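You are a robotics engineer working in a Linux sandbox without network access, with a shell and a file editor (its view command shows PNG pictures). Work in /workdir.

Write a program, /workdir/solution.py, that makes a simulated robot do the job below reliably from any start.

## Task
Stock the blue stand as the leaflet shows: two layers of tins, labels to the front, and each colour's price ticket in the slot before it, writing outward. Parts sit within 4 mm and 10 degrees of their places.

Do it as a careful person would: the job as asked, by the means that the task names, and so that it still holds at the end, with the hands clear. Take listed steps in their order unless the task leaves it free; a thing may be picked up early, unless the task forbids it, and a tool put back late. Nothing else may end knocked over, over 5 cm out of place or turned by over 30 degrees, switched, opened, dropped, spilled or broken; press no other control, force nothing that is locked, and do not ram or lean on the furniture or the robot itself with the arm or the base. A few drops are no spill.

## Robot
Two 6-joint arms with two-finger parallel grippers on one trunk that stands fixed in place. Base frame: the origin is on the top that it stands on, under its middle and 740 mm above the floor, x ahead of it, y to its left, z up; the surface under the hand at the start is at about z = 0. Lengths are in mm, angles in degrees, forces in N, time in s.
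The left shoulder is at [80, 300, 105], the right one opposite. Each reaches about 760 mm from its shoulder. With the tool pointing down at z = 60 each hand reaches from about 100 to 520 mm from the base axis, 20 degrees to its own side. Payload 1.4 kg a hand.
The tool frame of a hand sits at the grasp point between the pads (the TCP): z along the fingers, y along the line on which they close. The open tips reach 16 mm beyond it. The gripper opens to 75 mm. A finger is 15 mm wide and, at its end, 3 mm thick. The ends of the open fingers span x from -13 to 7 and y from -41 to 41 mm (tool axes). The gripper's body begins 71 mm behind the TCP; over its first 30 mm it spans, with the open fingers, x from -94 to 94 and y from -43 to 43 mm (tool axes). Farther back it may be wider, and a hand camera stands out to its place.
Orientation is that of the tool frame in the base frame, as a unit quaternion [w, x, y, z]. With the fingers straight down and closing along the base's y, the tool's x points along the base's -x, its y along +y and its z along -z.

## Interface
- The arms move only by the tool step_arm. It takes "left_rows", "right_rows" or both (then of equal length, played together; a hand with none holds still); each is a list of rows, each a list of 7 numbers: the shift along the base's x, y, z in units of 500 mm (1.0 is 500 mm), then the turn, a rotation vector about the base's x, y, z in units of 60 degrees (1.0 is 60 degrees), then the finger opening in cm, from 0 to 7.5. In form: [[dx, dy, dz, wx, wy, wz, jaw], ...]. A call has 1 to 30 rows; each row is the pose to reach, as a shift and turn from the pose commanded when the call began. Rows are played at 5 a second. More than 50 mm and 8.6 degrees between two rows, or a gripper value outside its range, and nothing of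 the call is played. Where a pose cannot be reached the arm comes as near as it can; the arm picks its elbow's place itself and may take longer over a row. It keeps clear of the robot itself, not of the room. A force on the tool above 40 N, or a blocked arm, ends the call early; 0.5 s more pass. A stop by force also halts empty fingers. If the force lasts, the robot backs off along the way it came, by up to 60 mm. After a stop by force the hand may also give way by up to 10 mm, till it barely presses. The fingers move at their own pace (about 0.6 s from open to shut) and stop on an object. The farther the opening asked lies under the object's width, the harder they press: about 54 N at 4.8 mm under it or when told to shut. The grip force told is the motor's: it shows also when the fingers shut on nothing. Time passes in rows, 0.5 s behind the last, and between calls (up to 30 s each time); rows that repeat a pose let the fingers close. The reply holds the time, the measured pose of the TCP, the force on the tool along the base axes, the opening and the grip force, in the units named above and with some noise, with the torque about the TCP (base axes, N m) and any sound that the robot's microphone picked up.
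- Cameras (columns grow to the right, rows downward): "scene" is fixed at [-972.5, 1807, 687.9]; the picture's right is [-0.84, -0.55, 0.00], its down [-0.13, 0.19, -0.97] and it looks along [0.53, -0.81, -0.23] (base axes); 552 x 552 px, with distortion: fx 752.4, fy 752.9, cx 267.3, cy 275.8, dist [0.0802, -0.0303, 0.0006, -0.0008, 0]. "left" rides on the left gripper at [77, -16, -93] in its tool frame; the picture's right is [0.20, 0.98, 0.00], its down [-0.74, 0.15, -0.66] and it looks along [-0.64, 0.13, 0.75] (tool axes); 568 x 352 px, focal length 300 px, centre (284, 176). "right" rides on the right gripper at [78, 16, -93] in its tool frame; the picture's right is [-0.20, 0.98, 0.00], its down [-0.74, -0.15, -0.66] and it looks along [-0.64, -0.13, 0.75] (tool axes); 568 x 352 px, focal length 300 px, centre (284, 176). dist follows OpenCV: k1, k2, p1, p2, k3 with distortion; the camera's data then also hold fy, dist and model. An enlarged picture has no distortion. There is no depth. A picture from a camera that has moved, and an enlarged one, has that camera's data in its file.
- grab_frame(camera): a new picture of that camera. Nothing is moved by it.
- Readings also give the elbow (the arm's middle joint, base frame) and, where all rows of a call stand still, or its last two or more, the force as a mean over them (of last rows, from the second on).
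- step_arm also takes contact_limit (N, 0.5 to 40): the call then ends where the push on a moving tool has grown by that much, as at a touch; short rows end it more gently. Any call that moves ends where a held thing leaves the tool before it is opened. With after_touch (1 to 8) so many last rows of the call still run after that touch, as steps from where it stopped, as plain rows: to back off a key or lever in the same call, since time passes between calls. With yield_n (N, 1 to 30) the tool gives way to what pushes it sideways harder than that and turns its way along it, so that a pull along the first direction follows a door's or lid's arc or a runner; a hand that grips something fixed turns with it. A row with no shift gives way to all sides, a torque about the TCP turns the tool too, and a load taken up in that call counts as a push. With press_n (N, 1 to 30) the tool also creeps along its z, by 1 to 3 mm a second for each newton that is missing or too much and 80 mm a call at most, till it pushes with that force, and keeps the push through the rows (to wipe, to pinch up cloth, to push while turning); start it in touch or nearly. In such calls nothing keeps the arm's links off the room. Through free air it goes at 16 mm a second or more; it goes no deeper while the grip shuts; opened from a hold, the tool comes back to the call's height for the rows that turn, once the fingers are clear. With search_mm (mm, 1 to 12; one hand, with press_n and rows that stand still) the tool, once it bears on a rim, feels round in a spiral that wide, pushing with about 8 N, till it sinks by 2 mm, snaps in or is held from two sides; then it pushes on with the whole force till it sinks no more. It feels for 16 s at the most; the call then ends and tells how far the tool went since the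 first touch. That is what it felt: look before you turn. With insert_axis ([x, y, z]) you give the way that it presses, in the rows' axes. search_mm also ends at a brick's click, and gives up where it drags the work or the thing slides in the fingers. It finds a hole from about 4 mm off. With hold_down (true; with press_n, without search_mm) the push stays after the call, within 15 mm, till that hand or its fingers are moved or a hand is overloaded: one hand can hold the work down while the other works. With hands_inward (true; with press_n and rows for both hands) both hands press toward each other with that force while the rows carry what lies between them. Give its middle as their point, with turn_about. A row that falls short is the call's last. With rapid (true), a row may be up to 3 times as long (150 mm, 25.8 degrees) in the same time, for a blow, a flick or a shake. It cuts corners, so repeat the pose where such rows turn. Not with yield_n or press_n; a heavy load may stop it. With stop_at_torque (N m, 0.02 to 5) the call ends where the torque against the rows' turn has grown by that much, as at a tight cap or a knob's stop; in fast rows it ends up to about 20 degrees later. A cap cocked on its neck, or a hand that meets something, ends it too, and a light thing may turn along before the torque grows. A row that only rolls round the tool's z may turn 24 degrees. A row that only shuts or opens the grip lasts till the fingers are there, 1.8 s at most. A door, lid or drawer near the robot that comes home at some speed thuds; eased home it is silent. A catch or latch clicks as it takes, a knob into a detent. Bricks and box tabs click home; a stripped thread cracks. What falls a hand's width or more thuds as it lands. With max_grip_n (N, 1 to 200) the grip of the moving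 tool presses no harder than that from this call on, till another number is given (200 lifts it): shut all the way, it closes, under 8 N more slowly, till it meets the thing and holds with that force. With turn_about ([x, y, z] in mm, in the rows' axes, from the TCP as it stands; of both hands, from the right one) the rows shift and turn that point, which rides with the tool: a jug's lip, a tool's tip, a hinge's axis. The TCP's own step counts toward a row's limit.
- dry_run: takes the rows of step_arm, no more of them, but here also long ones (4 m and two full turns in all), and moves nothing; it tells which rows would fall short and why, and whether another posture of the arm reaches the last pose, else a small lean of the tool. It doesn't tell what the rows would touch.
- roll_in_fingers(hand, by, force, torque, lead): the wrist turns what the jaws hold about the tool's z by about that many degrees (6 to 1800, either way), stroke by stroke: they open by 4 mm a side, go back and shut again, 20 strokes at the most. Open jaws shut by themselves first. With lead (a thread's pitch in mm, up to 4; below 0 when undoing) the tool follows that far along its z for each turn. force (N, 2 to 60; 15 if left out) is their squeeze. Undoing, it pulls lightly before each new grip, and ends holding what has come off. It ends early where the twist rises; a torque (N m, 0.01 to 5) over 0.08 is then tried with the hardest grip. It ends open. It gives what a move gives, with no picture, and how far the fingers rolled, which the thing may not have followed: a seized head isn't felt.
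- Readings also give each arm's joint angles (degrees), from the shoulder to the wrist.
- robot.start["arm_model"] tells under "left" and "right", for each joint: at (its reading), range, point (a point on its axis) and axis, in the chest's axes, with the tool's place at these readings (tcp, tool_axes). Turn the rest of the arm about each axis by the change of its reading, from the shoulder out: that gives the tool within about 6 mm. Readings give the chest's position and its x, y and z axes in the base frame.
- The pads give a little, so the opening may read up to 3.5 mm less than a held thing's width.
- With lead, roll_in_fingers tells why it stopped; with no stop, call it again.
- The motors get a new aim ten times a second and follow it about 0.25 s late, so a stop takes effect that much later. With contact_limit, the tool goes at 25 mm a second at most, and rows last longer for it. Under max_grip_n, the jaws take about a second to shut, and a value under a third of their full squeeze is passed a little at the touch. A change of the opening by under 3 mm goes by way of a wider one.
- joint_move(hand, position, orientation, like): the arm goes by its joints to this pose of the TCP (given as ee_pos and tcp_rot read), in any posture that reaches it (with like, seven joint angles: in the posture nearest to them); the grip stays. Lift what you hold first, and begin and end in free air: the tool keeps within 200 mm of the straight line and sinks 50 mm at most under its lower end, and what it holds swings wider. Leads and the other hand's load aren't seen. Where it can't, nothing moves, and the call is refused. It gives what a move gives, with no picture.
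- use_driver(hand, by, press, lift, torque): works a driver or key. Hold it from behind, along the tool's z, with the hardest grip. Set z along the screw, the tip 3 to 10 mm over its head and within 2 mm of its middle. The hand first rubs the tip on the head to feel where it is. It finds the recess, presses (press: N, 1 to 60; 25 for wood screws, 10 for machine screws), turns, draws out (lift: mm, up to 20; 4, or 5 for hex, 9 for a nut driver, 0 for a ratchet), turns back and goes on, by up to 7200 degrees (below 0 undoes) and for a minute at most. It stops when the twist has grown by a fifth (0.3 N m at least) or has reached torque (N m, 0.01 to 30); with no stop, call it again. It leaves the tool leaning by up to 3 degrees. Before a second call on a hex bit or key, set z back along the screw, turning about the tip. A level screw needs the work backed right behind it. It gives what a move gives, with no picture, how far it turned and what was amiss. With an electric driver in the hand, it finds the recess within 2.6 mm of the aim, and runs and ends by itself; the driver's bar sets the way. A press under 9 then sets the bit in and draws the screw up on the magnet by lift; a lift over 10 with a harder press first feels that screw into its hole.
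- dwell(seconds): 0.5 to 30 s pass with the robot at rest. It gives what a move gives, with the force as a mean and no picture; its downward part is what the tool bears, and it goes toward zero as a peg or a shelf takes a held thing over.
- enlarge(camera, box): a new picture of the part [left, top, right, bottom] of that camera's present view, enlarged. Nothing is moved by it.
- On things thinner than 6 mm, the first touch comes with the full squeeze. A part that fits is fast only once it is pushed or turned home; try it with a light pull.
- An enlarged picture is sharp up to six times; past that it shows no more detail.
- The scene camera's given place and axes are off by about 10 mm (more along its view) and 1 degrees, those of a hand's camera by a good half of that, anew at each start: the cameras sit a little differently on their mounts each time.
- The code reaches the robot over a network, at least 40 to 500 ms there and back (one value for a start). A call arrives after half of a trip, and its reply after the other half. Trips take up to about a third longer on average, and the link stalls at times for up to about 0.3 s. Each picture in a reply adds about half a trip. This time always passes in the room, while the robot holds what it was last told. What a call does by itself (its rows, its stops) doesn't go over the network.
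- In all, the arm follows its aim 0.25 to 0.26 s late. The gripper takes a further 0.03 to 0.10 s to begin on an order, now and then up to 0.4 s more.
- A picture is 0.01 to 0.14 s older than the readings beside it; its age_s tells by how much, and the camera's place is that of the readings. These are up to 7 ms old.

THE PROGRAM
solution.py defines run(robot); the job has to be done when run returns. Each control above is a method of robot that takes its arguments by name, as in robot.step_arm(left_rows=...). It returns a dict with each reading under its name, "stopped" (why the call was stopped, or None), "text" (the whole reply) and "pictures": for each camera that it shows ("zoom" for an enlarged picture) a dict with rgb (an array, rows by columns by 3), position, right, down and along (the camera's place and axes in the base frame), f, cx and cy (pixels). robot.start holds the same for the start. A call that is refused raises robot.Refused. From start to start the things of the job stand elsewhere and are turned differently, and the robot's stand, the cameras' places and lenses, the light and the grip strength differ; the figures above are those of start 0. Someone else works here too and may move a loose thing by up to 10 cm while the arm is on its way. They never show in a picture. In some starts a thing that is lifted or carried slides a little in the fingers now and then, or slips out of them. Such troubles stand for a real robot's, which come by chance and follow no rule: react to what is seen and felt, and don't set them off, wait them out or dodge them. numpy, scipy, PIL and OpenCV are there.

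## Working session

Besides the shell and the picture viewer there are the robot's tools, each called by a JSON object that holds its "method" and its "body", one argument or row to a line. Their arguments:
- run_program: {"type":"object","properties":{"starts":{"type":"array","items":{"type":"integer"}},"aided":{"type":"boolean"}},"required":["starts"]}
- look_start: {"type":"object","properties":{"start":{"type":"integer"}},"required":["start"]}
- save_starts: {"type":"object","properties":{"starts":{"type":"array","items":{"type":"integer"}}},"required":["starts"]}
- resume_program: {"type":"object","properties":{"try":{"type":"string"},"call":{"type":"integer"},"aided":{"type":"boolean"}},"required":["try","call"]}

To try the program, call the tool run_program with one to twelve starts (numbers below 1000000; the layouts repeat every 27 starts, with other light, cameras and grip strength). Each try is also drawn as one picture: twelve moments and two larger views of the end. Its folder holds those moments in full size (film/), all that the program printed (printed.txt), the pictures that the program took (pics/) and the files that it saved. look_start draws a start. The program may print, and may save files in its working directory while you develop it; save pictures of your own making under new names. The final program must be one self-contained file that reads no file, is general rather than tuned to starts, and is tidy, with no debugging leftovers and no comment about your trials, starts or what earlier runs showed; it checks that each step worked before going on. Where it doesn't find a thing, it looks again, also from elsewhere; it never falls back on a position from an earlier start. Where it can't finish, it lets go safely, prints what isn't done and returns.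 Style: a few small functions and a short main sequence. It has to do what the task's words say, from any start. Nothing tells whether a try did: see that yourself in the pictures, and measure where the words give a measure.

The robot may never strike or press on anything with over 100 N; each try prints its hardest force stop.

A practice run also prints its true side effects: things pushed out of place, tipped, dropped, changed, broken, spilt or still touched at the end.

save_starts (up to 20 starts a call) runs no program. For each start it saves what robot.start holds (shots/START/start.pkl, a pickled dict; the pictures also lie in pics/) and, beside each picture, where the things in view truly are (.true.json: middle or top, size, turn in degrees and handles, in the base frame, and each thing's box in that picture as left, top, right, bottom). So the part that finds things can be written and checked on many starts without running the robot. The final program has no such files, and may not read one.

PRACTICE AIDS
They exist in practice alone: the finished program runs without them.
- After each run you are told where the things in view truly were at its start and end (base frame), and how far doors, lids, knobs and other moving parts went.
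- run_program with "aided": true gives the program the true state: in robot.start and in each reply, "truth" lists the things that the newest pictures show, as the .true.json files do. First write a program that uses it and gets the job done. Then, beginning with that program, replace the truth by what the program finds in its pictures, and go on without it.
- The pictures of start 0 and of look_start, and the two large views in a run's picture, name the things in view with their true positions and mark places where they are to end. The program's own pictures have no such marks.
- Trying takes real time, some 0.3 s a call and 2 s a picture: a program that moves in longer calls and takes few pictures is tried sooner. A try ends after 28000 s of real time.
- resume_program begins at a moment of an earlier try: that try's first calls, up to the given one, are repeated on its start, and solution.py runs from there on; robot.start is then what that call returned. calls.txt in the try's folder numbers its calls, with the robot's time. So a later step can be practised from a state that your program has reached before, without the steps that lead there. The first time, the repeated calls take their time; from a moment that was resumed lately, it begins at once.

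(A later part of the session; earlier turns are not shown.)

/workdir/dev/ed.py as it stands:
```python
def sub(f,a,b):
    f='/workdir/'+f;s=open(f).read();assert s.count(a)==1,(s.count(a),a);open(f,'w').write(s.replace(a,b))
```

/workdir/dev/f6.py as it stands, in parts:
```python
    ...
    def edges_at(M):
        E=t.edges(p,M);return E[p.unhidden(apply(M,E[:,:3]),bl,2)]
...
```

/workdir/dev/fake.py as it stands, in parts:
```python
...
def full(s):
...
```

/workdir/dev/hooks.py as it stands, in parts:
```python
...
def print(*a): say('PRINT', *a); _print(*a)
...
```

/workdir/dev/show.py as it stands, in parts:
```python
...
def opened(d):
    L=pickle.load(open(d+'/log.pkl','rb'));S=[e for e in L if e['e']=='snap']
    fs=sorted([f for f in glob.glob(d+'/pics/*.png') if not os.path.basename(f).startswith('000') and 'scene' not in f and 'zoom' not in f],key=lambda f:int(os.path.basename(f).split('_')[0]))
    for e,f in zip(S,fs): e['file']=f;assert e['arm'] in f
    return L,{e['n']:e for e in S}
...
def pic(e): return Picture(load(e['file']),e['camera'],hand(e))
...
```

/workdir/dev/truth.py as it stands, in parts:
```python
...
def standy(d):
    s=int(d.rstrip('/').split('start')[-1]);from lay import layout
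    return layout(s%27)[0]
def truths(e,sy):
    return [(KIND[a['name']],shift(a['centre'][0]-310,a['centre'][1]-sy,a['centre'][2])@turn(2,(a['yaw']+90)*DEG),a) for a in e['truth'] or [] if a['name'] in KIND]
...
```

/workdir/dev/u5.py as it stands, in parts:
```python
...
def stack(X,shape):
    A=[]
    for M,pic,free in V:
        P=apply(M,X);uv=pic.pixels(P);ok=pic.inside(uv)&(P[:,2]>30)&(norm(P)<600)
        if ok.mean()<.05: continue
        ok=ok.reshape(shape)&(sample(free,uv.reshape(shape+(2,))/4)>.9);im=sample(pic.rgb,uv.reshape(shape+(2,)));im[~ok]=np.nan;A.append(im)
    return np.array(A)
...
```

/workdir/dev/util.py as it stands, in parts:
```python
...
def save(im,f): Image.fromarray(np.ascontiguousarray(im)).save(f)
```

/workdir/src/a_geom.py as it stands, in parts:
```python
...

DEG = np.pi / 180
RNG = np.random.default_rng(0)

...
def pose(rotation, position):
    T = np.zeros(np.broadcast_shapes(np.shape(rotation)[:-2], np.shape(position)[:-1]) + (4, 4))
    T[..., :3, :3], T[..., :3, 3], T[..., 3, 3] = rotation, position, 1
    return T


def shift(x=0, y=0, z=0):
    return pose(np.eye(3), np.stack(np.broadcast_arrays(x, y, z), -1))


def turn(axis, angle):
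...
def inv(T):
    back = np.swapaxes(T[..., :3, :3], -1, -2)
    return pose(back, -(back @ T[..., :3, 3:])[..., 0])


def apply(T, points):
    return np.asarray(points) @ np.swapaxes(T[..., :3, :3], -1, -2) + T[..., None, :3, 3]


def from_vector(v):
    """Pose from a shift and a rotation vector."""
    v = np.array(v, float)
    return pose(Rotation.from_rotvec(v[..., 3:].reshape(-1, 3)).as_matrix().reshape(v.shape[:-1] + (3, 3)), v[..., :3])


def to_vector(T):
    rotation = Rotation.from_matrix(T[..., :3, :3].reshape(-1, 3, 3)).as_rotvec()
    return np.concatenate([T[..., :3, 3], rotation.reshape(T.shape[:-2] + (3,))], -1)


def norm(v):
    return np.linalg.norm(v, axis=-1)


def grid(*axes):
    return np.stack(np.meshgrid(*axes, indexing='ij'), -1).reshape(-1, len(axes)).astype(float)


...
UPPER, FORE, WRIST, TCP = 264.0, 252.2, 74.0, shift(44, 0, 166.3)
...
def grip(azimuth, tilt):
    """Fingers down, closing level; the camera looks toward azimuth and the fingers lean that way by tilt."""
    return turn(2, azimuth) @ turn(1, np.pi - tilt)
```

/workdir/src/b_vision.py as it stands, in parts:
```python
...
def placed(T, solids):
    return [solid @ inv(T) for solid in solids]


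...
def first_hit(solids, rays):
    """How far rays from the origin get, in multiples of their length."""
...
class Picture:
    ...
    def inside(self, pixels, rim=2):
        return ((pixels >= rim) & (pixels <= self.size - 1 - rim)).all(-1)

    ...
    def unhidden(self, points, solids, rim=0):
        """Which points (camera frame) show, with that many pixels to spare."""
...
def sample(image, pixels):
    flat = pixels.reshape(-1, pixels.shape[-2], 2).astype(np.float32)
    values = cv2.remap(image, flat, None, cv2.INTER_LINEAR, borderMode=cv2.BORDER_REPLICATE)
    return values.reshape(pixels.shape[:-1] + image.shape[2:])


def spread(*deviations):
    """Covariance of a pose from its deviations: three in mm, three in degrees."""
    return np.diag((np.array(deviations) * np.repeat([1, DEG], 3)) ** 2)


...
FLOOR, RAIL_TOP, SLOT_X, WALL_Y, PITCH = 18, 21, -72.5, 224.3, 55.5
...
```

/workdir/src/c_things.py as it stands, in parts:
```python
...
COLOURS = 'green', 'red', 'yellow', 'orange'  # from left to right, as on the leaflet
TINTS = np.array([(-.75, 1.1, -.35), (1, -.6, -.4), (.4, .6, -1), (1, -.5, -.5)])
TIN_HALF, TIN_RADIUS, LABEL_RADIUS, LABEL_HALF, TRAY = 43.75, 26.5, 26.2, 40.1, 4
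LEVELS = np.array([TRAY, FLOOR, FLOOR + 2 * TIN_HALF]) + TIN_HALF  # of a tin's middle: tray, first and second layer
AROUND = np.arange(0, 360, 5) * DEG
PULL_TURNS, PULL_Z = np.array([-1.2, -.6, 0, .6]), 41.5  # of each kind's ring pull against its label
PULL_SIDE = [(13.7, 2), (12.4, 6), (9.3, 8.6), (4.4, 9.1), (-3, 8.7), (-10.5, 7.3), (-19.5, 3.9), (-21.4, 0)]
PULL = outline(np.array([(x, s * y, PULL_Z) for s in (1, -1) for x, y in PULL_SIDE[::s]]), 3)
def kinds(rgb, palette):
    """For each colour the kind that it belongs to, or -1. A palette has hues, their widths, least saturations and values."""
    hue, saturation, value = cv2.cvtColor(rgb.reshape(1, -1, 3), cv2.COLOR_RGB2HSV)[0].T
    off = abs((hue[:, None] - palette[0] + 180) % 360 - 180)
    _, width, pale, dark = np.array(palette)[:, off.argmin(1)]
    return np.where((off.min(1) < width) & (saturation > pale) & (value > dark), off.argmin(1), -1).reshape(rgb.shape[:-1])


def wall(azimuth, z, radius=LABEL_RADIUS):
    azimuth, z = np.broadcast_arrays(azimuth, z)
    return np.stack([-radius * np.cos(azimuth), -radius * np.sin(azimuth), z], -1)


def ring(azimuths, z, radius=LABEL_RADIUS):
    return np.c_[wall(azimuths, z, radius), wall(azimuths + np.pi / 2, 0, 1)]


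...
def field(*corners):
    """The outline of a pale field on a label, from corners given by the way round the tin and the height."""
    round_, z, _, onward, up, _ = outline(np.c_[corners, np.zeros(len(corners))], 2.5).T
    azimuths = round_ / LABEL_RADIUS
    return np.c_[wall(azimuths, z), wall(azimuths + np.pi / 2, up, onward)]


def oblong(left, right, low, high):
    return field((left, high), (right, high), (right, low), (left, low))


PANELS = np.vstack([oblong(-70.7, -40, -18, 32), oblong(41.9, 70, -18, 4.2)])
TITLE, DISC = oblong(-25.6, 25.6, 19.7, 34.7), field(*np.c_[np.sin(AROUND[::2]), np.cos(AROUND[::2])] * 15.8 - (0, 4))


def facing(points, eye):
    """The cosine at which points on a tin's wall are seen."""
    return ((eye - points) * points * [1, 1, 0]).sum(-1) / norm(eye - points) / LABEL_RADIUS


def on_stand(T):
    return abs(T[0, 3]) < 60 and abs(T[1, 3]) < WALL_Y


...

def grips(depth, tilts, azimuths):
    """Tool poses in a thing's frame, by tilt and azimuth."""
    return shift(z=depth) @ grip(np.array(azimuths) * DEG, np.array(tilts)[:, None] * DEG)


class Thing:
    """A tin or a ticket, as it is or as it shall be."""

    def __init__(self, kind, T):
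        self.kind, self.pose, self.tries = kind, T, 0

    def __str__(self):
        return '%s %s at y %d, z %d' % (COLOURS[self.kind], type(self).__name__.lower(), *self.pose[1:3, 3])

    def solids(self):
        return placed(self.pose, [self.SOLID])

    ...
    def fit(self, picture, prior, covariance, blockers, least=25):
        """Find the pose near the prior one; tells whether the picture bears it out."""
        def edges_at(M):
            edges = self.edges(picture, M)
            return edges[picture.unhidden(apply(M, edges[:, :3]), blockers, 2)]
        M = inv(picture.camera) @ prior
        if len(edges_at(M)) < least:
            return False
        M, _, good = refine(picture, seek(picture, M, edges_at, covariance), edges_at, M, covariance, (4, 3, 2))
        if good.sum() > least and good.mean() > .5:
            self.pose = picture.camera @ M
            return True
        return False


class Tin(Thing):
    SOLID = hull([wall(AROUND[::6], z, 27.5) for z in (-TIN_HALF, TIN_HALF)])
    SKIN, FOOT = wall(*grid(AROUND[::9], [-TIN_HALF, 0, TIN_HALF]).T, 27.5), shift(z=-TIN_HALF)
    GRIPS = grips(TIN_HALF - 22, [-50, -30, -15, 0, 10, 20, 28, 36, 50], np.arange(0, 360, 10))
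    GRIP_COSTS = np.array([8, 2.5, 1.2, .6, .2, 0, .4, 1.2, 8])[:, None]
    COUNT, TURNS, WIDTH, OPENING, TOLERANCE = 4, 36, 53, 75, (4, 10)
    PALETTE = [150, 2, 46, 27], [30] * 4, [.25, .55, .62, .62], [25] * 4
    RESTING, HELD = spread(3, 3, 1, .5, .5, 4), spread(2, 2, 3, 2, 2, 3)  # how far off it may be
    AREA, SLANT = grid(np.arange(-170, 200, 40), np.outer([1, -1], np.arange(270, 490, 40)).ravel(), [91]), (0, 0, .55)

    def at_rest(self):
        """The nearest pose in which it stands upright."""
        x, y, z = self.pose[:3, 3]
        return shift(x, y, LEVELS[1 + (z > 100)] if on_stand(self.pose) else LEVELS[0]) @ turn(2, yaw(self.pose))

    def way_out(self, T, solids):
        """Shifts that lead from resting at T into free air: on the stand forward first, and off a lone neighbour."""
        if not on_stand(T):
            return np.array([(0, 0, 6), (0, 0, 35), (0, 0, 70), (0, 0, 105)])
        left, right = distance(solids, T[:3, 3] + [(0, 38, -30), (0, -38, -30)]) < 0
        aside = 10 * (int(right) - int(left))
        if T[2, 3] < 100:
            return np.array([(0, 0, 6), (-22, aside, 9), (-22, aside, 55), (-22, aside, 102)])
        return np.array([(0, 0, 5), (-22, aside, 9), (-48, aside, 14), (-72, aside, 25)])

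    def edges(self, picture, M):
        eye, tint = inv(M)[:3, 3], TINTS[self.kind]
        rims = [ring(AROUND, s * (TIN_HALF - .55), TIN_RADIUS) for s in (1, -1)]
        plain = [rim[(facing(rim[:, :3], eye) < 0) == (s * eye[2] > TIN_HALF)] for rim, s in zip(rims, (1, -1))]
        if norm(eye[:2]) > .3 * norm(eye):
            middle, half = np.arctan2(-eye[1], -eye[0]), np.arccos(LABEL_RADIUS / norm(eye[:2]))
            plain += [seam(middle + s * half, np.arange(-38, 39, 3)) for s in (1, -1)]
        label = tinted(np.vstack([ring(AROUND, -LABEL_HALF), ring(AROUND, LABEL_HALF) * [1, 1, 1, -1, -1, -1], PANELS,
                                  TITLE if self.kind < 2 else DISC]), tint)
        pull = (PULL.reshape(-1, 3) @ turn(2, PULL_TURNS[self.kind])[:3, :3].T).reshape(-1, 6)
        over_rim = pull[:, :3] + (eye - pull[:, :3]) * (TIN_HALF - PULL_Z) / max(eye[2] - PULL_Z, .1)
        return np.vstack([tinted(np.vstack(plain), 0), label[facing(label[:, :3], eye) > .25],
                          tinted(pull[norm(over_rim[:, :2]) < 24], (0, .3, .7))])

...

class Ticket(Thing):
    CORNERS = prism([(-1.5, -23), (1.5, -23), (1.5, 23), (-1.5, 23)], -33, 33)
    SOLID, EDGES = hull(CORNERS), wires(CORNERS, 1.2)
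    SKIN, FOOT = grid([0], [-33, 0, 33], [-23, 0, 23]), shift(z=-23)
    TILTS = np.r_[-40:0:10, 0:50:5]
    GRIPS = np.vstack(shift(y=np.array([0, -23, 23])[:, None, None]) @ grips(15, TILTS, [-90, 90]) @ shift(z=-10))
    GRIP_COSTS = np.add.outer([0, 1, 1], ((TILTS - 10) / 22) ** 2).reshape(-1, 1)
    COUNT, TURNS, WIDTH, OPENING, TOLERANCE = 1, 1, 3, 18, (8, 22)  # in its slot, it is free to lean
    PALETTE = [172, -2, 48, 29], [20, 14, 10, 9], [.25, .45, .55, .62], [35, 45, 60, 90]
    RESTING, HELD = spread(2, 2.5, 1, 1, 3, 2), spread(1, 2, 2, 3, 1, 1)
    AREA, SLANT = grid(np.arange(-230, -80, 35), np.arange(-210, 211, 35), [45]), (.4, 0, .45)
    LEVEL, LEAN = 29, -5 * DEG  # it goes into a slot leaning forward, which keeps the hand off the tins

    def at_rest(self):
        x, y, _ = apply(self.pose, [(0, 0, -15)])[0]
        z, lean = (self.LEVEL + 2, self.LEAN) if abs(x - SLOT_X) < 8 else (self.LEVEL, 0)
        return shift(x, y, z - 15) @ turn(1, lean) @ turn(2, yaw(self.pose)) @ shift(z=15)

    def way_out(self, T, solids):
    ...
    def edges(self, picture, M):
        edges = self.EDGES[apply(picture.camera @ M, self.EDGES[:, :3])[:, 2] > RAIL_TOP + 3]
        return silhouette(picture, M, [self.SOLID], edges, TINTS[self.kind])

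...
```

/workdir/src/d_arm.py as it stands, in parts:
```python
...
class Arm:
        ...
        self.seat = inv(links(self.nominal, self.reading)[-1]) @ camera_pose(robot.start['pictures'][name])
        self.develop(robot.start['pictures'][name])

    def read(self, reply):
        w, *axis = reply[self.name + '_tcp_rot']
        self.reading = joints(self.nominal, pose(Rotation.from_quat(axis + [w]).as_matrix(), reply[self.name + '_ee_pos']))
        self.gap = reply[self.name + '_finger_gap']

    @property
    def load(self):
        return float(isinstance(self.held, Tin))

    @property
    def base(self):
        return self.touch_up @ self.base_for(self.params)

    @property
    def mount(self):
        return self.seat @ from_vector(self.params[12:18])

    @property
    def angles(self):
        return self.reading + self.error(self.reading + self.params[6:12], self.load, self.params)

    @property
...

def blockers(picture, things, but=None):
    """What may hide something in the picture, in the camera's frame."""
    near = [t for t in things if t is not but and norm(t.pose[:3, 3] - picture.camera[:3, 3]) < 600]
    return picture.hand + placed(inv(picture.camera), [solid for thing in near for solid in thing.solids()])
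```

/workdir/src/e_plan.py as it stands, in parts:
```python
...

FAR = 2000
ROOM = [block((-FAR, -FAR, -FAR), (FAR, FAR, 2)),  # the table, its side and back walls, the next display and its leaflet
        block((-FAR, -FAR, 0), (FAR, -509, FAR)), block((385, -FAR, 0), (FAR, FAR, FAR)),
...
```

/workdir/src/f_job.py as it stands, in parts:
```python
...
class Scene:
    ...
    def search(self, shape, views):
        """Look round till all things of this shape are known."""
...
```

View /workdir/dev/a.png

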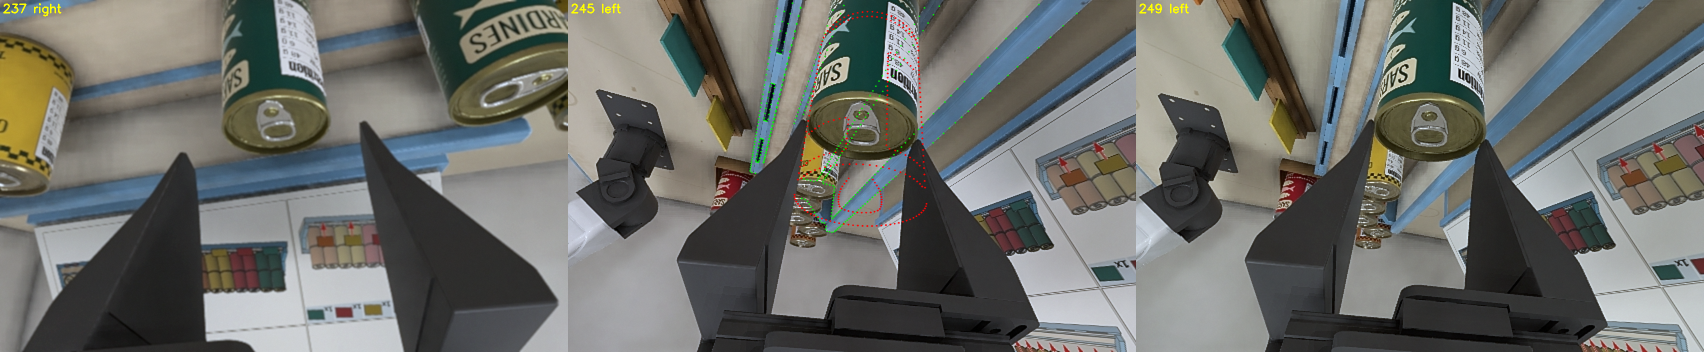

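View /workdir/dev/b.png

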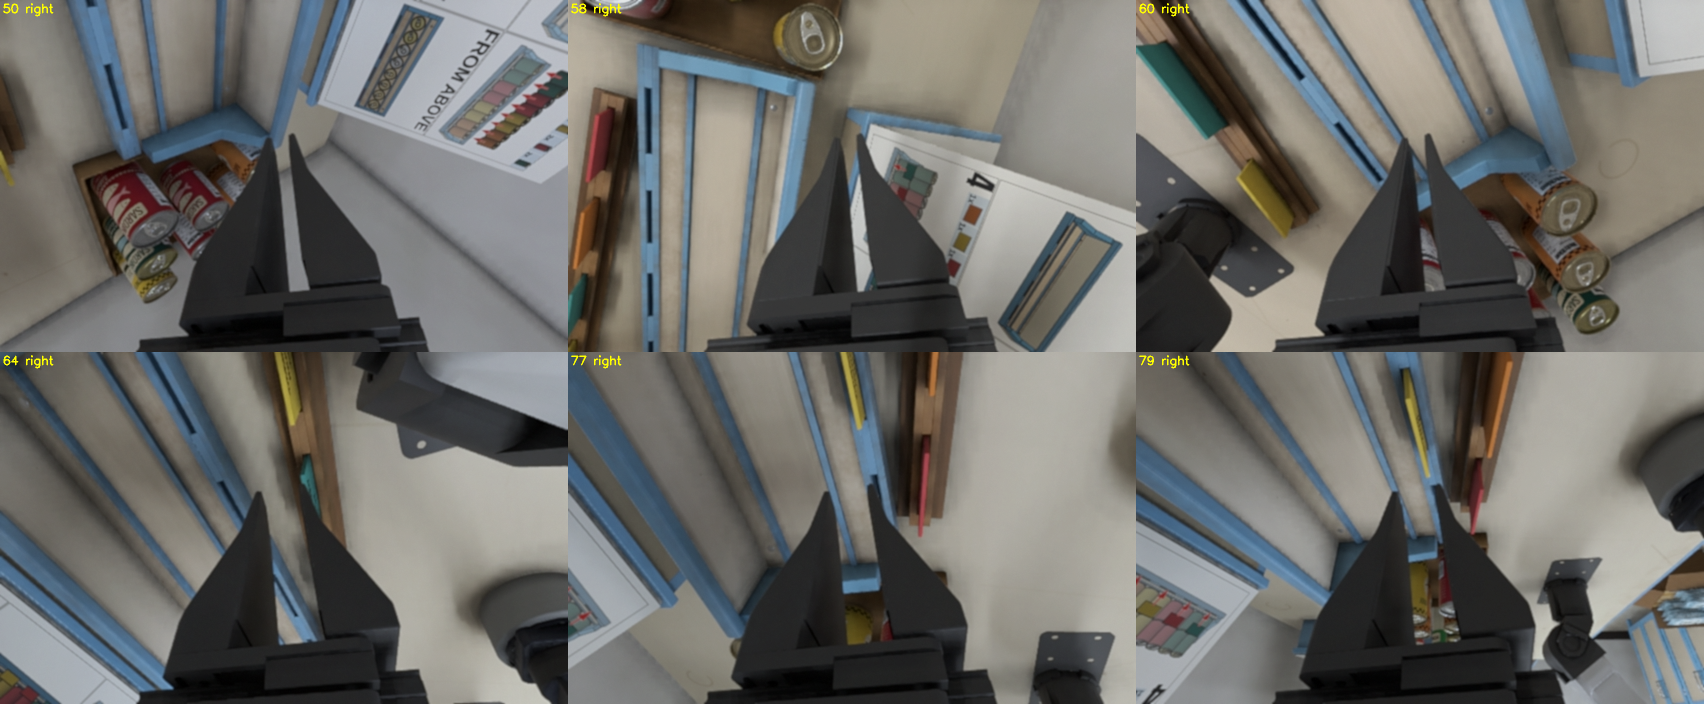

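```bash
cd /workdir && cat dev/ed.py && cat > dev/p1.py <<'EOF'
from ed import sub
C,D,E,F=('src/%s.py'%n for n in ('c_things','d_arm','e_plan','f_job'))
# ---- things
sub(C,"TINTS = np.array([(-.75, 1.1, -.35), (1, -.6, -.4), (.4, .6, -1), (1, -.5, -.5)])\n","")
sub(C,"""PANELS = np.vstack([oblong(-70.7, -40, -18, 32), oblong(41.9, 70, -18, 4.2)])
TITLE, DISC = oblong(-25.6, 25.6, 19.7, 34.7), field(*np.c_[np.sin(AROUND[::2]), np.cos(AROUND[::2])] * 15.8 - (0, 4))
""","""TABLE, BARCODE, TITLE = (-70.7, -40, -18, 32), (41.9, 70, -18, 4.2), (-25.6, 25.6, 19.7, 34.7)
DISC = field(*np.c_[np.sin(AROUND[::2]), np.cos(AROUND[::2])] * 15.8 - (0, 4))
FIELDS = [np.vstack([oblong(*TABLE), oblong(*BARCODE), front]) for front in (oblong(*TITLE), DISC)]  # for two kinds each
PALE = [TABLE, BARCODE, TITLE, (-18, 18, -15, 15)], [TABLE, BARCODE, (-14, 14, -18, 10)]
""")
sub(C,"""    def solids(self):
""","""    @property
    def fallen(self):
        return not self.near(self.upright(), 8, self.ASKEW)

    def at_rest(self):
        return self.pose if self.fallen else self.upright()

    def solids(self):
""")
sub(C,'''        """Find the pose near the prior one; tells whether the picture bears it out."""''','''        """Find the pose near the prior one. Gives the share of its edges that show, or 0 if it isn't there."""''')
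sub(C,"""        if len(edges_at(M)) < least:
            return False
""","""        if len(edges_at(M)) < least:
            return 0
""")
sub(C,"""            return True
        return False


class Tin""","""            return good.mean()
        return 0


class Tin""")
sub(C,"""    SKIN, FOOT = wall(*grid(AROUND[::9], [-TIN_HALF, 0, TIN_HALF]).T, 27.5), shift(z=-TIN_HALF)
    GRIPS = grips(TIN_HALF - 22, [-50, -30, -15, 0, 10, 20, 28, 36, 50], np.arange(0, 360, 10))
    GRIP_COSTS = np.array([8, 2.5, 1.2, .6, .2, 0, .4, 1.2, 8])[:, None]
    COUNT, TURNS, WIDTH, OPENING, TOLERANCE = 4, 36, 53, 75, (4, 10)
    PALETTE = [150, 2, 46, 27], [30] * 4, [.25, .55, .62, .62], [25] * 4
    RESTING, HELD = spread(3, 3, 1, .5, .5, 4), spread(2, 2, 3, 2, 2, 3)  # how far off it may be
    AREA, SLANT = grid(np.arange(-170, 200, 40), np.outer([1, -1], np.arange(270, 490, 40)).ravel(), [91]), (0, 0, .55)

    def at_rest(self):
        \"\"\"The nearest pose in which it stands upright.\"\"\"
""","""    SKIN, FOOT = wall(*grid(AROUND[::9], [-TIN_HALF, 0, TIN_HALF]).T, 27.5), shift(z=-TIN_HALF)
    SIDEWAYS = np.outer([1, -1], [50, 62, 76, 90, 104, 118, 130]).ravel()  # shallow grips: the tips stay above a tray's rim
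    GRIPS = np.vstack([grips([-50, -30, -15, 0, 10, 20, 28, 36, 50], AROUND[::2], 0, TIN_HALF - 22),
                       grips(SIDEWAYS, AROUND[::2], -9 * np.sign(SIDEWAYS), (90 - abs(SIDEWAYS)) * .55)])
    GRIP_COSTS = np.r_[8, 2.5, 1.2, .6, .2, 0, .4, 1.2, 8, 9 + abs(abs(SIDEWAYS) - 90) / 40][:, None]
    COUNT, TURNS, WIDTH, OPENING, TOLERANCE, ASKEW = 4, 36, 53, 75, (4, 10), 7
    PALETTE = [150, 2, 46, 27], [30] * 4, [.25, .55, .62, .62], [20, 25, 45, 50]
    TINTS = np.array([(-1, .5, 0), (1, -.6, -.4), (.4, .6, -1), (1, -.5, -.5)])
    RESTING, HELD = spread(3, 3, 1, .5, .5, 4), spread(2, 2, 3, 2, 2, 3)  # how far off it may be
    AREA, SLANT = grid(np.arange(-170, 200, 40), np.outer([1, -1], np.arange(270, 490, 40)).ravel(), [91]), (0, 0, .55)

    def upright(self):
        \"\"\"The nearest pose in which it stands as usual.\"\"\"
""")
sub(C,'''def grips(depth, tilts, azimuths):
    """Tool poses in a thing's frame, by tilt and azimuth."""
    return shift(z=depth) @ grip(np.array(azimuths) * DEG, np.array(tilts)[:, None] * DEG)
''','''def grips(tilts, azimuths, ahead, up):
    """Tool poses in a thing's frame, by tilt and azimuth, with the TCP that far from the middle."""
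    return turn(2, azimuths) @ (shift(ahead, 0, up) @ grip(0, np.array(tilts) * DEG))[:, None]
''')
sub(C,"grips(15, TILTS, [-90, 90])","grips(TILTS, np.array([-90, 90]) * DEG, 0, 15)")
sub(C,"        if not on_stand(T):\n","        if not on_stand(T) or T[2, 2] < .99:\n")
sub(C,"inv(M)[:3, 3], TINTS[self.kind]","inv(M)[:3, 3], self.TINTS[self.kind]")
sub(C,"""ring(AROUND, LABEL_HALF) * [1, 1, 1, -1, -1, -1], PANELS,
                                  TITLE if self.kind < 2 else DISC]), tint)""","""ring(AROUND, LABEL_HALF) * [1, 1, 1, -1, -1, -1],
                                  FIELDS[self.kind // 2]]), tint)""")
sub(C,"edges, TINTS[self.kind])","edges, self.TINTS[self.kind])")
sub(C,"""TOLERANCE = 1, 1, 3, 18, (8, 22)  # in its slot""","""TOLERANCE, ASKEW = 1, 1, 3, 18, (8, 22), 30  # in its slot""")
sub(C,"""[35, 45, 60, 90]
""","""[35, 45, 60, 90]
    TINTS = np.array([(-.75, 1.1, -.35), (1, -.6, -.4), (.4, .6, -1), (1, -.5, -.5)])
""")
sub(C,"""    def at_rest(self):
        x, y, _ = apply""","""    def upright(self):
        x, y, _ = apply""")
sub(C,"""class Ticket(Thing):""",'''FRONT = wall(*grid(np.arange(-60, 61, 10) * DEG, np.linspace(-38, 38, 20)).T)  # of a label, and points just beside it
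BESIDE = np.vstack([grid([-3], [-29, 29], np.linspace(-36, 36, 9)), wall(*grid(np.arange(-60, 61, 15) * DEG, [-43, 43]).T)])
FLIPS = turn(0, np.array([[0], [np.pi]])) @ turn(2, AROUND)


def label_weights(kind):
    """For each of the FLIPS, weights for the label's colour at FRONT and BESIDE."""
    x, y, z = np.moveaxis(apply(inv(FLIPS), FRONT), -1, 0)
    round_ = np.arctan2(-y, -x) * LABEL_RADIUS
    pale = np.any([(left < round_) & (round_ < right) & (low < z) & (z < high) for left, right, low, high in PALE[kind // 2]], 0)
    return np.dstack([(1 - 1.8 * pale) / len(FRONT), np.full(pale.shape[:2] + (len(BESIDE),), -.7 / len(BESIDE))])


def height(axes):
    """Of a tin's middle above its lowest point."""
    return TIN_RADIUS * norm(axes[..., :2]) + TIN_HALF * abs(axes[..., 2])


def tumbled(picture, pixels):
    """Random poses of a tin that covers these pixels, with its front to the camera."""
    eye, rays, count = picture.camera[:3, 3], picture.rays(pixels) @ picture.camera[:3, :3].T, len(pixels)
    axes = RNG.normal(size=(count, 3)) * np.c_[np.ones((count, 2)), RNG.choice(2, count)]
    axes /= norm(axes)[:, None]
    z = RNG.choice([TRAY, TRAY, FLOOR, 100], count) + height(axes)
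    middles = np.c_[eye[:2] + rays[:, :2] * ((z + 15 - eye[2]) / rays[:, 2].clip(max=-.01))[:, None] + RNG.normal(0, 17, (count, 2)), z]
    sides = np.cross(axes, middles - eye)
    sides /= norm(sides)[:, None]
    return pose(np.stack([np.cross(sides, axes), sides, axes], -1), middles)[(norm(middles - eye) < 400) & (abs(middles[:, 1]) < 530)]


def find_fallen(picture, kind, things):
    """A tin in any posture, where its colour shows and nothing known accounts for that; and whether it is beyond doubt."""
    cells = grid(*(np.arange(1.5, n, 4) for n in picture.size[::-1]))[:, ::-1].reshape(*picture.size[::-1] // 4, 2)
    unknown = np.isinf(first_hit(blockers(picture, [t for t in things if t.kind == kind]), picture.rays(cells)))
    coloured = kinds(cv2.GaussianBlur(picture.rgb, (0, 0), 1), Tin.PALETTE) == kind
    evidence = np.float32((coloured - .3) * np.kron(unknown, np.ones((4, 4))))
    pixels, weights = np.argwhere(cv2.blur(evidence, (7, 7)) > .5)[:, ::-1], label_weights(kind)
    poses = tumbled(picture, RNG.choice(pixels, 5000) * 1.) if len(pixels) > 100 else []
    if not len(poses):
        return None, False

    def cover(T, blur, weights):
        at, eye = picture.pixels(apply(inv(picture.camera) @ T, np.vstack([FRONT, BESIDE]))), (inv(T) @ picture.camera)[:, :3, 3]
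        sunk = np.where(on_stand(T), FLOOR, 2) + height(T[:, :3, 2]) - T[:, 2, 3]
        match = weights @ (sample(cv2.GaussianBlur(evidence, (0, 0), blur), at) * picture.inside(at)).T
        return match * np.sqrt(-eye[:, 0].clip(max=0) / norm(eye)) - .02 * sunk.clip(0)

    first, options = poses[cover(poses, 3, np.vstack(weights[:, ::3])).max(0).argmax()], []
    for flips, pattern in zip(FLIPS, weights):
        T = first @ from_vector(search(lambda moves, blur, _: cover(first @ from_vector(moves), blur, pattern).max(0),
                                       spread(12, 8, 10, 14, 14, 3), np.geomspace(4, 1.2, 9), 200))
        match = cover(T[None], 1.2, pattern)
        tin = Tin(kind, T @ flips[match.argmax()])
        options.append((tin.fit(picture, tin.pose, ADRIFT, blockers(picture, things), 90), match.max(), tin))
    share, match, tin = max(options, key=lambda option: (option[0] + .1) * option[1])
    return tin if match > .3 else None, share > .72


class Ticket(Thing):''')
sub(C,"""def on_stand(T):
    return abs(T[0, 3]) < 60 and abs(T[1, 3]) < WALL_Y
""","""def on_stand(T):
    return (abs(T[..., 0, 3]) < 60) & (abs(T[..., 1, 3]) < WALL_Y)
""")
sub(C,"""class Thing:
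""","""def blockers(picture, things, but=None):
    \"\"\"What may hide something in the picture, in the camera's frame.\"\"\"
    near = [t for t in things if t is not but and norm(t.pose[:3, 3] - picture.camera[:3, 3]) < 600]
    return picture.hand + placed(inv(picture.camera), [solid for thing in near for solid in thing.solids()])


class Thing:
""")
s=open(D).read();open(D,'w').write(s[:s.index("\n\ndef blockers")])
sub(C,"AROUND = np.arange(0, 360, 5) * DEG\n","AROUND = np.arange(0, 360, 5) * DEG\nADRIFT = spread(4, 4, 4, 4, 4, 6)  # how far off a fallen thing may be\n")
EOF
PYTHONPATH=$PYTHONPATH:dev python3 dev/p1.py && tail -5 src/d_arm.py && cat > dev/f9.py <<'EOF'
from truth import *
import sys
np.set_printoptions(precision=2,suppress=True,linewidth=200)
if sys.argv[1]=='f':
  for d,k,c,e in pickle.load(open('dev/fallen.pkl','rb')):
    p=pic(e);th=[globals()[s](kk,T) for s,kk,T in e['things'] if not (kk==k and norm(T[:2,3]-c[:2])<60 and norm(T[:2,3]-(-70,-287))>8)]
    t,ok=find_fallen(p,k,th)
    if t: print(e['n'],k,'SURE' if ok else 'hint',t.pose[:3,3]-c,t.pose[:3,2],t.pose[:3,0],t.fallen)
else: # upright tins taken out of the list, and kinds that are not missing at all
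  st={}
  for s in (111,114,117,121,110):
    L,S=opened('runs/019_start%d'%s)
    for e in [e for e in S.values() if e['n']>100 and e['held'] is None][::4]:
        p=pic(e);th=[globals()[s](kk,T) for s,kk,T in e['things']]
        if sum(isinstance(t,Tin) for t in th)<16: continue
        vis=[t for t in th if isinstance(t,Tin) and norm((t.pose-p.camera)[:3,3])<300 and p.unhidden(apply(inv(p.camera)@t.pose,FRONT[::7]*[0,0,1]),blockers(p,th,t)).mean()>.7]
        if vis:
            g=vis[RNG.integers(len(vis))];t,ok=find_fallen(p,g.kind,[x for x in th if x is not g])
            r='none' if not t else ('hint' if t.near(g.pose,40) else 'badhint') if not ok else 'good' if t.near(g.pose,8,8) else 'WRONG'
            if r=='WRONG': print(s,e['n'],g.kind,to_vector(inv(g.pose)@t.pose))
            st[g.kind,r]=st.get((g.kind,r),0)+1
        k=RNG.integers(4);t,ok=find_fallen(p,k,th);r='clean' if not t else 'FALSE' if ok else 'falsehint';st[k,r]=st.get((k,r),0)+1
        if r=='FALSE': print(s,e['n'],k,r,t.pose[:3,3])
  print(sorted(st.items()))
EOF
export OMP_NUM_THREADS=1 PYTHONPATH=$PYTHONPATH:dev; python3 dev/f9.py u > dev/o1.txt 2>&1 & python3 dev/f9.py f | awk '{print}' | grep -v "1 SURE \[ *-\?[01]\." ; wait; cat dev/o1.txt
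```

```text
def sub(f,a,b):
    f='/workdir/'+f;s=open(f).read();assert s.count(a)==1,(s.count(a),a);open(f,'w').write(s.replace(a,b))

    def set_jaw(self, opening):
        if opening != self.jaw:
            self.jaw = opening
            self.play(self.aim[None])
90 0 hint [-11.34 -39.06  -1.14] [ 0.86 -0.51  0.02] [-0.23 -0.43 -0.87] True
95 0 SURE [-1.77  1.94 -0.49] [-0.91 -0.42  0.01] [-0.23  0.52  0.82] True
106 0 SURE [-1.26  0.76  1.27] [-0.91 -0.42  0.  ] [-0.24  0.52  0.82] True
132 0 hint [56.83 -7.97 -1.35] [ 0.14 -0.99  0.01] [ 0.68  0.09 -0.72] True
153 0 SURE [ 2.51 -0.52 -5.97] [-0.9  -0.43 -0.06] [-0.28  0.47  0.84] True
161 0 SURE [-1.39  0.36  1.44] [-0.9  -0.43  0.01] [-0.22  0.48  0.85] True
219 0 SURE [0.03 0.49 1.04] [-0.9  -0.43 -0.  ] [-0.23  0.48  0.85] True
255 0 SURE [-0.71  0.96  0.97] [-0.91 -0.42  0.  ] [-0.22  0.48  0.85] True
598 0 SURE [-0.77 -2.18 -0.11] [-0.91 -0.42  0.01] [-0.18  0.41  0.89] True
763 0 SURE [ 5.8  -4.03 -2.77] [-0.9  -0.43 -0.01] [-0.2   0.4   0.89] True
1039 0 SURE [ 0.99 -2.09  1.18] [-0.91 -0.42 -0.  ] [-0.19  0.4   0.9 ] True
1388 0 SURE [ 0.71 -2.17  0.63] [-0.91 -0.42 -0.  ] [-0.19  0.4   0.9 ] True
1570 0 hint [12.66 42.95  3.74] [-0.14  0.99  0.  ] [-0.73 -0.1  -0.68] True
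1790 0 SURE [ 0.85 -1.72 -0.58] [-0.91 -0.42  0.  ] [-0.18  0.4   0.9 ] True
1953 0 hint [20.02 38.31 -0.82] [-0.23  0.97  0.03] [-0.63 -0.13 -0.77] True
2106 0 SURE [ 0.72 -1.8  -1.09] [-0.91 -0.42 -0.  ] [-0.19  0.4   0.9 ] True
2288 0 SURE [ 0.28 -2.06  1.2 ] [-0.91 -0.42 -0.01] [-0.19  0.4   0.9 ] True
2640 0 SURE [ 0.82 -1.5  -0.72] [-0.91 -0.42  0.01] [-0.18  0.41  0.9 ] True
3036 0 hint [13.03 34.4   0.65] [-0.09  0.99 -0.06] [-0.9  -0.11 -0.41] True
3196 0 SURE [ 0.22 -3.2  -3.61] [-0.91 -0.41  0.01] [-0.17  0.39  0.9 ] True
330 1 hint [-17.6  -15.05  -8.38] [-0.62  0.72  0.32] [0.62 0.19 0.76] True
333 1 hint [ 37.33 -17.15 -20.6 ] [ 0.41 -0.91 -0.02] [-0.07 -0.01 -1.  ] True
337 1 hint [  2.93  -1.   -17.27] [-0.54  0.84  0.05] [-0.54 -0.3  -0.79] True
466 1 hint [ 29.44 -16.12 -19.9 ] [ 0.58 -0.81 -0.07] [-0.25 -0.09 -0.96] True
539 1 hint [5.21 9.31 0.42] [ 0.97 -0.24  0.05] [ 0.16  0.49 -0.85] True
640 1 hint [-19.93 -45.58  17.16] [-0.84  0.28  0.47] [-0.14  0.72 -0.68] True
845 1 SURE [-2.98  0.03  1.37] [-0.9   0.43  0.06] [-0.42 -0.89  0.19] True
1521 1 hint [-0.17 30.36  0.64] [-0.89  0.45 -0.04] [-0.22 -0.52 -0.82] True
2301 1 hint [ 15.84 -14.64  29.4 ] [-0.09 -0.73  0.68] [ 0.09 -0.69 -0.72] True
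2640 1 hint [  4.62 -14.66   3.1 ] [ 0.41  0.9  -0.12] [ 0.22 -0.22 -0.95] True
2766 1 hint [ -9.55 -38.4    2.75] [-0.95  0.29 -0.1 ] [ 0.26  0.59 -0.77] True
183 3 SURE [-13.54 -26.03  -0.15] [-0.  1. -0.] [ 0.52 -0.   -0.86] True
188 3 SURE [-13.73 -26.34   0.96] [-0.    1.    0.01] [ 0.52  0.01 -0.86] True
190 3 SURE [-13.31 -25.84  -1.22] [-0.01  1.    0.01] [ 0.5   0.02 -0.86] True
195 3 SURE [-13.08 -25.29  -1.87] [-0.    1.    0.01] [ 0.52  0.01 -0.85] True
211 3 SURE [-13.03 -26.5   -0.74] [ 0.  1. -0.] [ 0.52 -0.01 -0.85] True
218 3 hint [-3.47 17.44  2.21] [0.41 0.91 0.05] [-0.72  0.35 -0.6 ] True
258 3 hint [ -0.72 -31.45   6.86] [ 0.01  0.99 -0.15] [-0.63  0.13  0.76] True
276 3 hint [  1.92 -32.78   5.62] [ 0.08  0.99 -0.11] [-0.75  0.13  0.64] True
297 3 SURE [ -1.77 -13.65  -2.23] [0.07 1.   0.02] [ 0.13  0.01 -0.99] True
[((np.int64(0), 'badhint'), 6), ((np.int64(0), 'clean'), 15), ((np.int64(0), 'falsehint'), 3), ((np.int64(0), 'hint'), 2), ((np.int64(0), 'none'), 16), ((np.int64(1), 'badhint'), 3), ((np.int64(1), 'clean'), 17), ((np.int64(1), 'hint'), 6), ((np.int64(1), 'none'), 2), ((np.int64(2), 'badhint'), 5), ((np.int64(2), 'clean'), 18), ((np.int64(2), 'falsehint'), 1), ((np.int64(2), 'good'), 4), ((np.int64(2), 'hint'), 11), ((np.int64(2), 'none'), 1), ((np.int64(3), 'clean'), 21), ((np.int64(3), 'good'), 2), ((np.int64(3), 'hint'), 1), ((np.int64(3), 'none'), 6)]
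```

```bash
cd /workdir && cat > dev/p2.py <<'EOF'
from ed import sub
C='src/c_things.py'
s=open(C).read();a=s.index("def find_fallen");b=s.index("class Ticket")
s=s[:a]+'''def depth_map(picture, things):
    """How far away the hand and the things are at each pixel."""
    cells = grid(*(np.arange(1.5, n, 4) for n in picture.size)).reshape(*picture.size // 4, 2)
    return np.float32(np.kron(first_hit(blockers(picture, things), picture.rays(cells)).T.clip(max=FAR), np.ones((4, 4))))


def find_fallen(picture, kind, things):
    """A tin in any posture, where its colour shows and nothing known accounts for that; and whether it is beyond doubt."""
    coloured, depths = kinds(cv2.GaussianBlur(picture.rgb, (0, 0), 1), Tin.PALETTE) == kind, depth_map(picture, things)
    evidence = np.float32((coloured - .3) * (depth_map(picture, [t for t in things if t.kind == kind]) == FAR))
    pixels, weights = np.argwhere(cv2.blur(evidence, (5, 5)) > .5)[:, ::-1], label_weights(kind)
    poses = tumbled(picture, RNG.choice(pixels, 8000) * 1.) if len(pixels) > 100 else []
    if not len(poses):
        return None, False

    def cover(T, blur, weights):
        points, eye = apply(inv(picture.camera) @ T, np.vstack([FRONT, BESIDE])), (inv(T) @ picture.camera)[:, :3, 3]
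        at, sunk = picture.pixels(points), np.where(on_stand(T), FLOOR, 2) + height(T[:, :3, 2]) - T[:, 2, 3]
        shown = picture.inside(at) & (sample(depths, at) > points[..., 2])
        match = weights @ (sample(cv2.GaussianBlur(evidence, (0, 0), blur), at) * shown).T
        return match * np.sqrt(-eye[:, 0].clip(max=0) / norm(eye)) - .02 * sunk.clip(0)

    first, options = poses[cover(poses, 3, np.vstack(weights[:, ::3])).max(0).argmax()], []
    for flips, pattern in zip(FLIPS, weights):
        T = first @ from_vector(search(lambda moves, blur, _: cover(first @ from_vector(moves), blur, pattern).max(0),
                                       spread(12, 8, 10, 14, 14, 3), np.geomspace(4, 1.2, 9), 200))
        match = cover(T[None], 1.2, pattern)
        tin = Tin(kind, T @ flips[match.argmax()])
        options.append((tin.fit(picture, tin.pose, ADRIFT, blockers(picture, things), 90), match.max(), tin))
    share, match, tin = max(options, key=lambda option: (option[0] + .1) * option[1])
    return tin if match > .22 else None, share > .72


'''+s[b:]
open(C,'w').write(s)
sub(C,"RNG.choice(2, count)]","RNG.choice([0, 0, 1, 10], count)]")
sub('src/e_plan.py',"FAR = 2000\n","")
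sub('src/a_geom.py',"DEG = np.pi / 180\n","DEG, FAR = np.pi / 180, 2000\n")
EOF
export OMP_NUM_THREADS=1 PYTHONPATH=$PYTHONPATH:dev; python3 dev/p2.py; sed -i 's/  print(sorted(st.items()))/  print(sorted((int(k),r,n) for (k,r),n in st.items()))/' dev/f9.py;  python3 dev/f9.py u > dev/o1.txt 2>&1 & python3 dev/f9.py f > dev/o2.txt; grep -c SURE dev/o2.txt; grep -v "SURE \[ *-\?[012]\." dev/o2.txt | grep SURE; grep SURE dev/o2.txt | grep "\] \[ 0\.[89].*\] \["; wait; cat dev/o1.txt
```

```text
48
763 0 SURE [ 6.3  -4.15 -3.06] [-0.9  -0.43 -0.02] [-0.21  0.4   0.89] True
845 1 SURE [-3.04  0.06  1.38] [-0.9   0.43  0.06] [-0.42 -0.89  0.19] True
188 3 SURE [-13.68 -26.27   0.85] [-0.    1.    0.01] [ 0.52  0.01 -0.86] True
190 3 SURE [-13.31 -25.83  -1.22] [-0.01  1.    0.01] [ 0.5   0.02 -0.87] True
195 3 SURE [-13.07 -25.35  -1.77] [-0.    1.    0.01] [ 0.52  0.01 -0.85] True
258 3 SURE [-13.59 -25.97  -1.07] [-0.  1.  0.] [ 0.49  0.   -0.87] True
[(0, 'badhint', 8), (0, 'clean', 14), (0, 'falsehint', 6), (0, 'hint', 2), (0, 'none', 9), (1, 'badhint', 2), (1, 'clean', 19), (1, 'falsehint', 1), (1, 'good', 4), (1, 'hint', 7), (1, 'none', 5), (2, 'badhint', 1), (2, 'clean', 17), (2, 'falsehint', 1), (2, 'good', 4), (2, 'hint', 14), (2, 'none', 2), (3, 'clean', 17), (3, 'good', 2), (3, 'hint', 3), (3, 'none', 2)]
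```

```bash
cd /workdir && export OMP_NUM_THREADS=1 PYTHONPATH=$PYTHONPATH:dev; cat > dev/f10.py <<'EOF'
from truth import *
ims=[]
for s in (108,109,111,114,117,121):
    d='runs/019_start%d'%s;L,S=opened(d);sy=standy(d);last=[e for e in S.values() if e['n']<140][-1]
    G=[Tin(k,T) for sh,k,T in last['things'] if sh=='Tin'];c=0
    for e in S.values():
        if e['n']>125 or c>=4: continue
        p=None
        for k,T,a in truths(e,sy):
            if k or a['centre'][2]>55: continue
            M=inv(e['camera'])@T;p=p or pic(e);th=[t for t in G if not t.near(T,20)]
            w=wall(*grid(AROUND,np.arange(0,39,4)).T);w=apply(M,w[facing(w,inv(M)[:3,3])>.25])
            if len(w)<30 or norm(M[:3,3])>330 or p.unhidden(w,blockers(p,th),2).mean()<.7: continue
            u=p.pixels(apply(M,[(0,0,15)])[0]).astype(int);K=kinds(cv2.GaussianBlur(p.rgb,(0,0),1),Tin.PALETTE)
            old=Tin.PALETTE;K2=kinds(cv2.GaussianBlur(p.rgb,(0,0),1),([120, 2, 46, 27], [65,30,12,30], [.12, .55, .62, .62], [10, 25, 45, 50]))
            cols=np.array([(0,200,0),(255,0,0),(255,255,0),(255,130,0),(60,60,60)],np.uint8)
            ims.append(np.hstack([np.pad(x,((70,70),(70,70),(0,0)))[u[1]:u[1]+140,u[0]:u[0]+140] for x in ((p.rgb*1.5).clip(0,255).astype(np.uint8),cols[K],cols[K2])]));c+=1
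ims+=[0*ims[0]]*(-len(ims)%4);save(np.vstack([np.hstack(ims[i:i+4]) for i in range(0,len(ims),4)]),'dev/a.png')
EOF
python3 dev/f10.py
```

```text
(no output)
```

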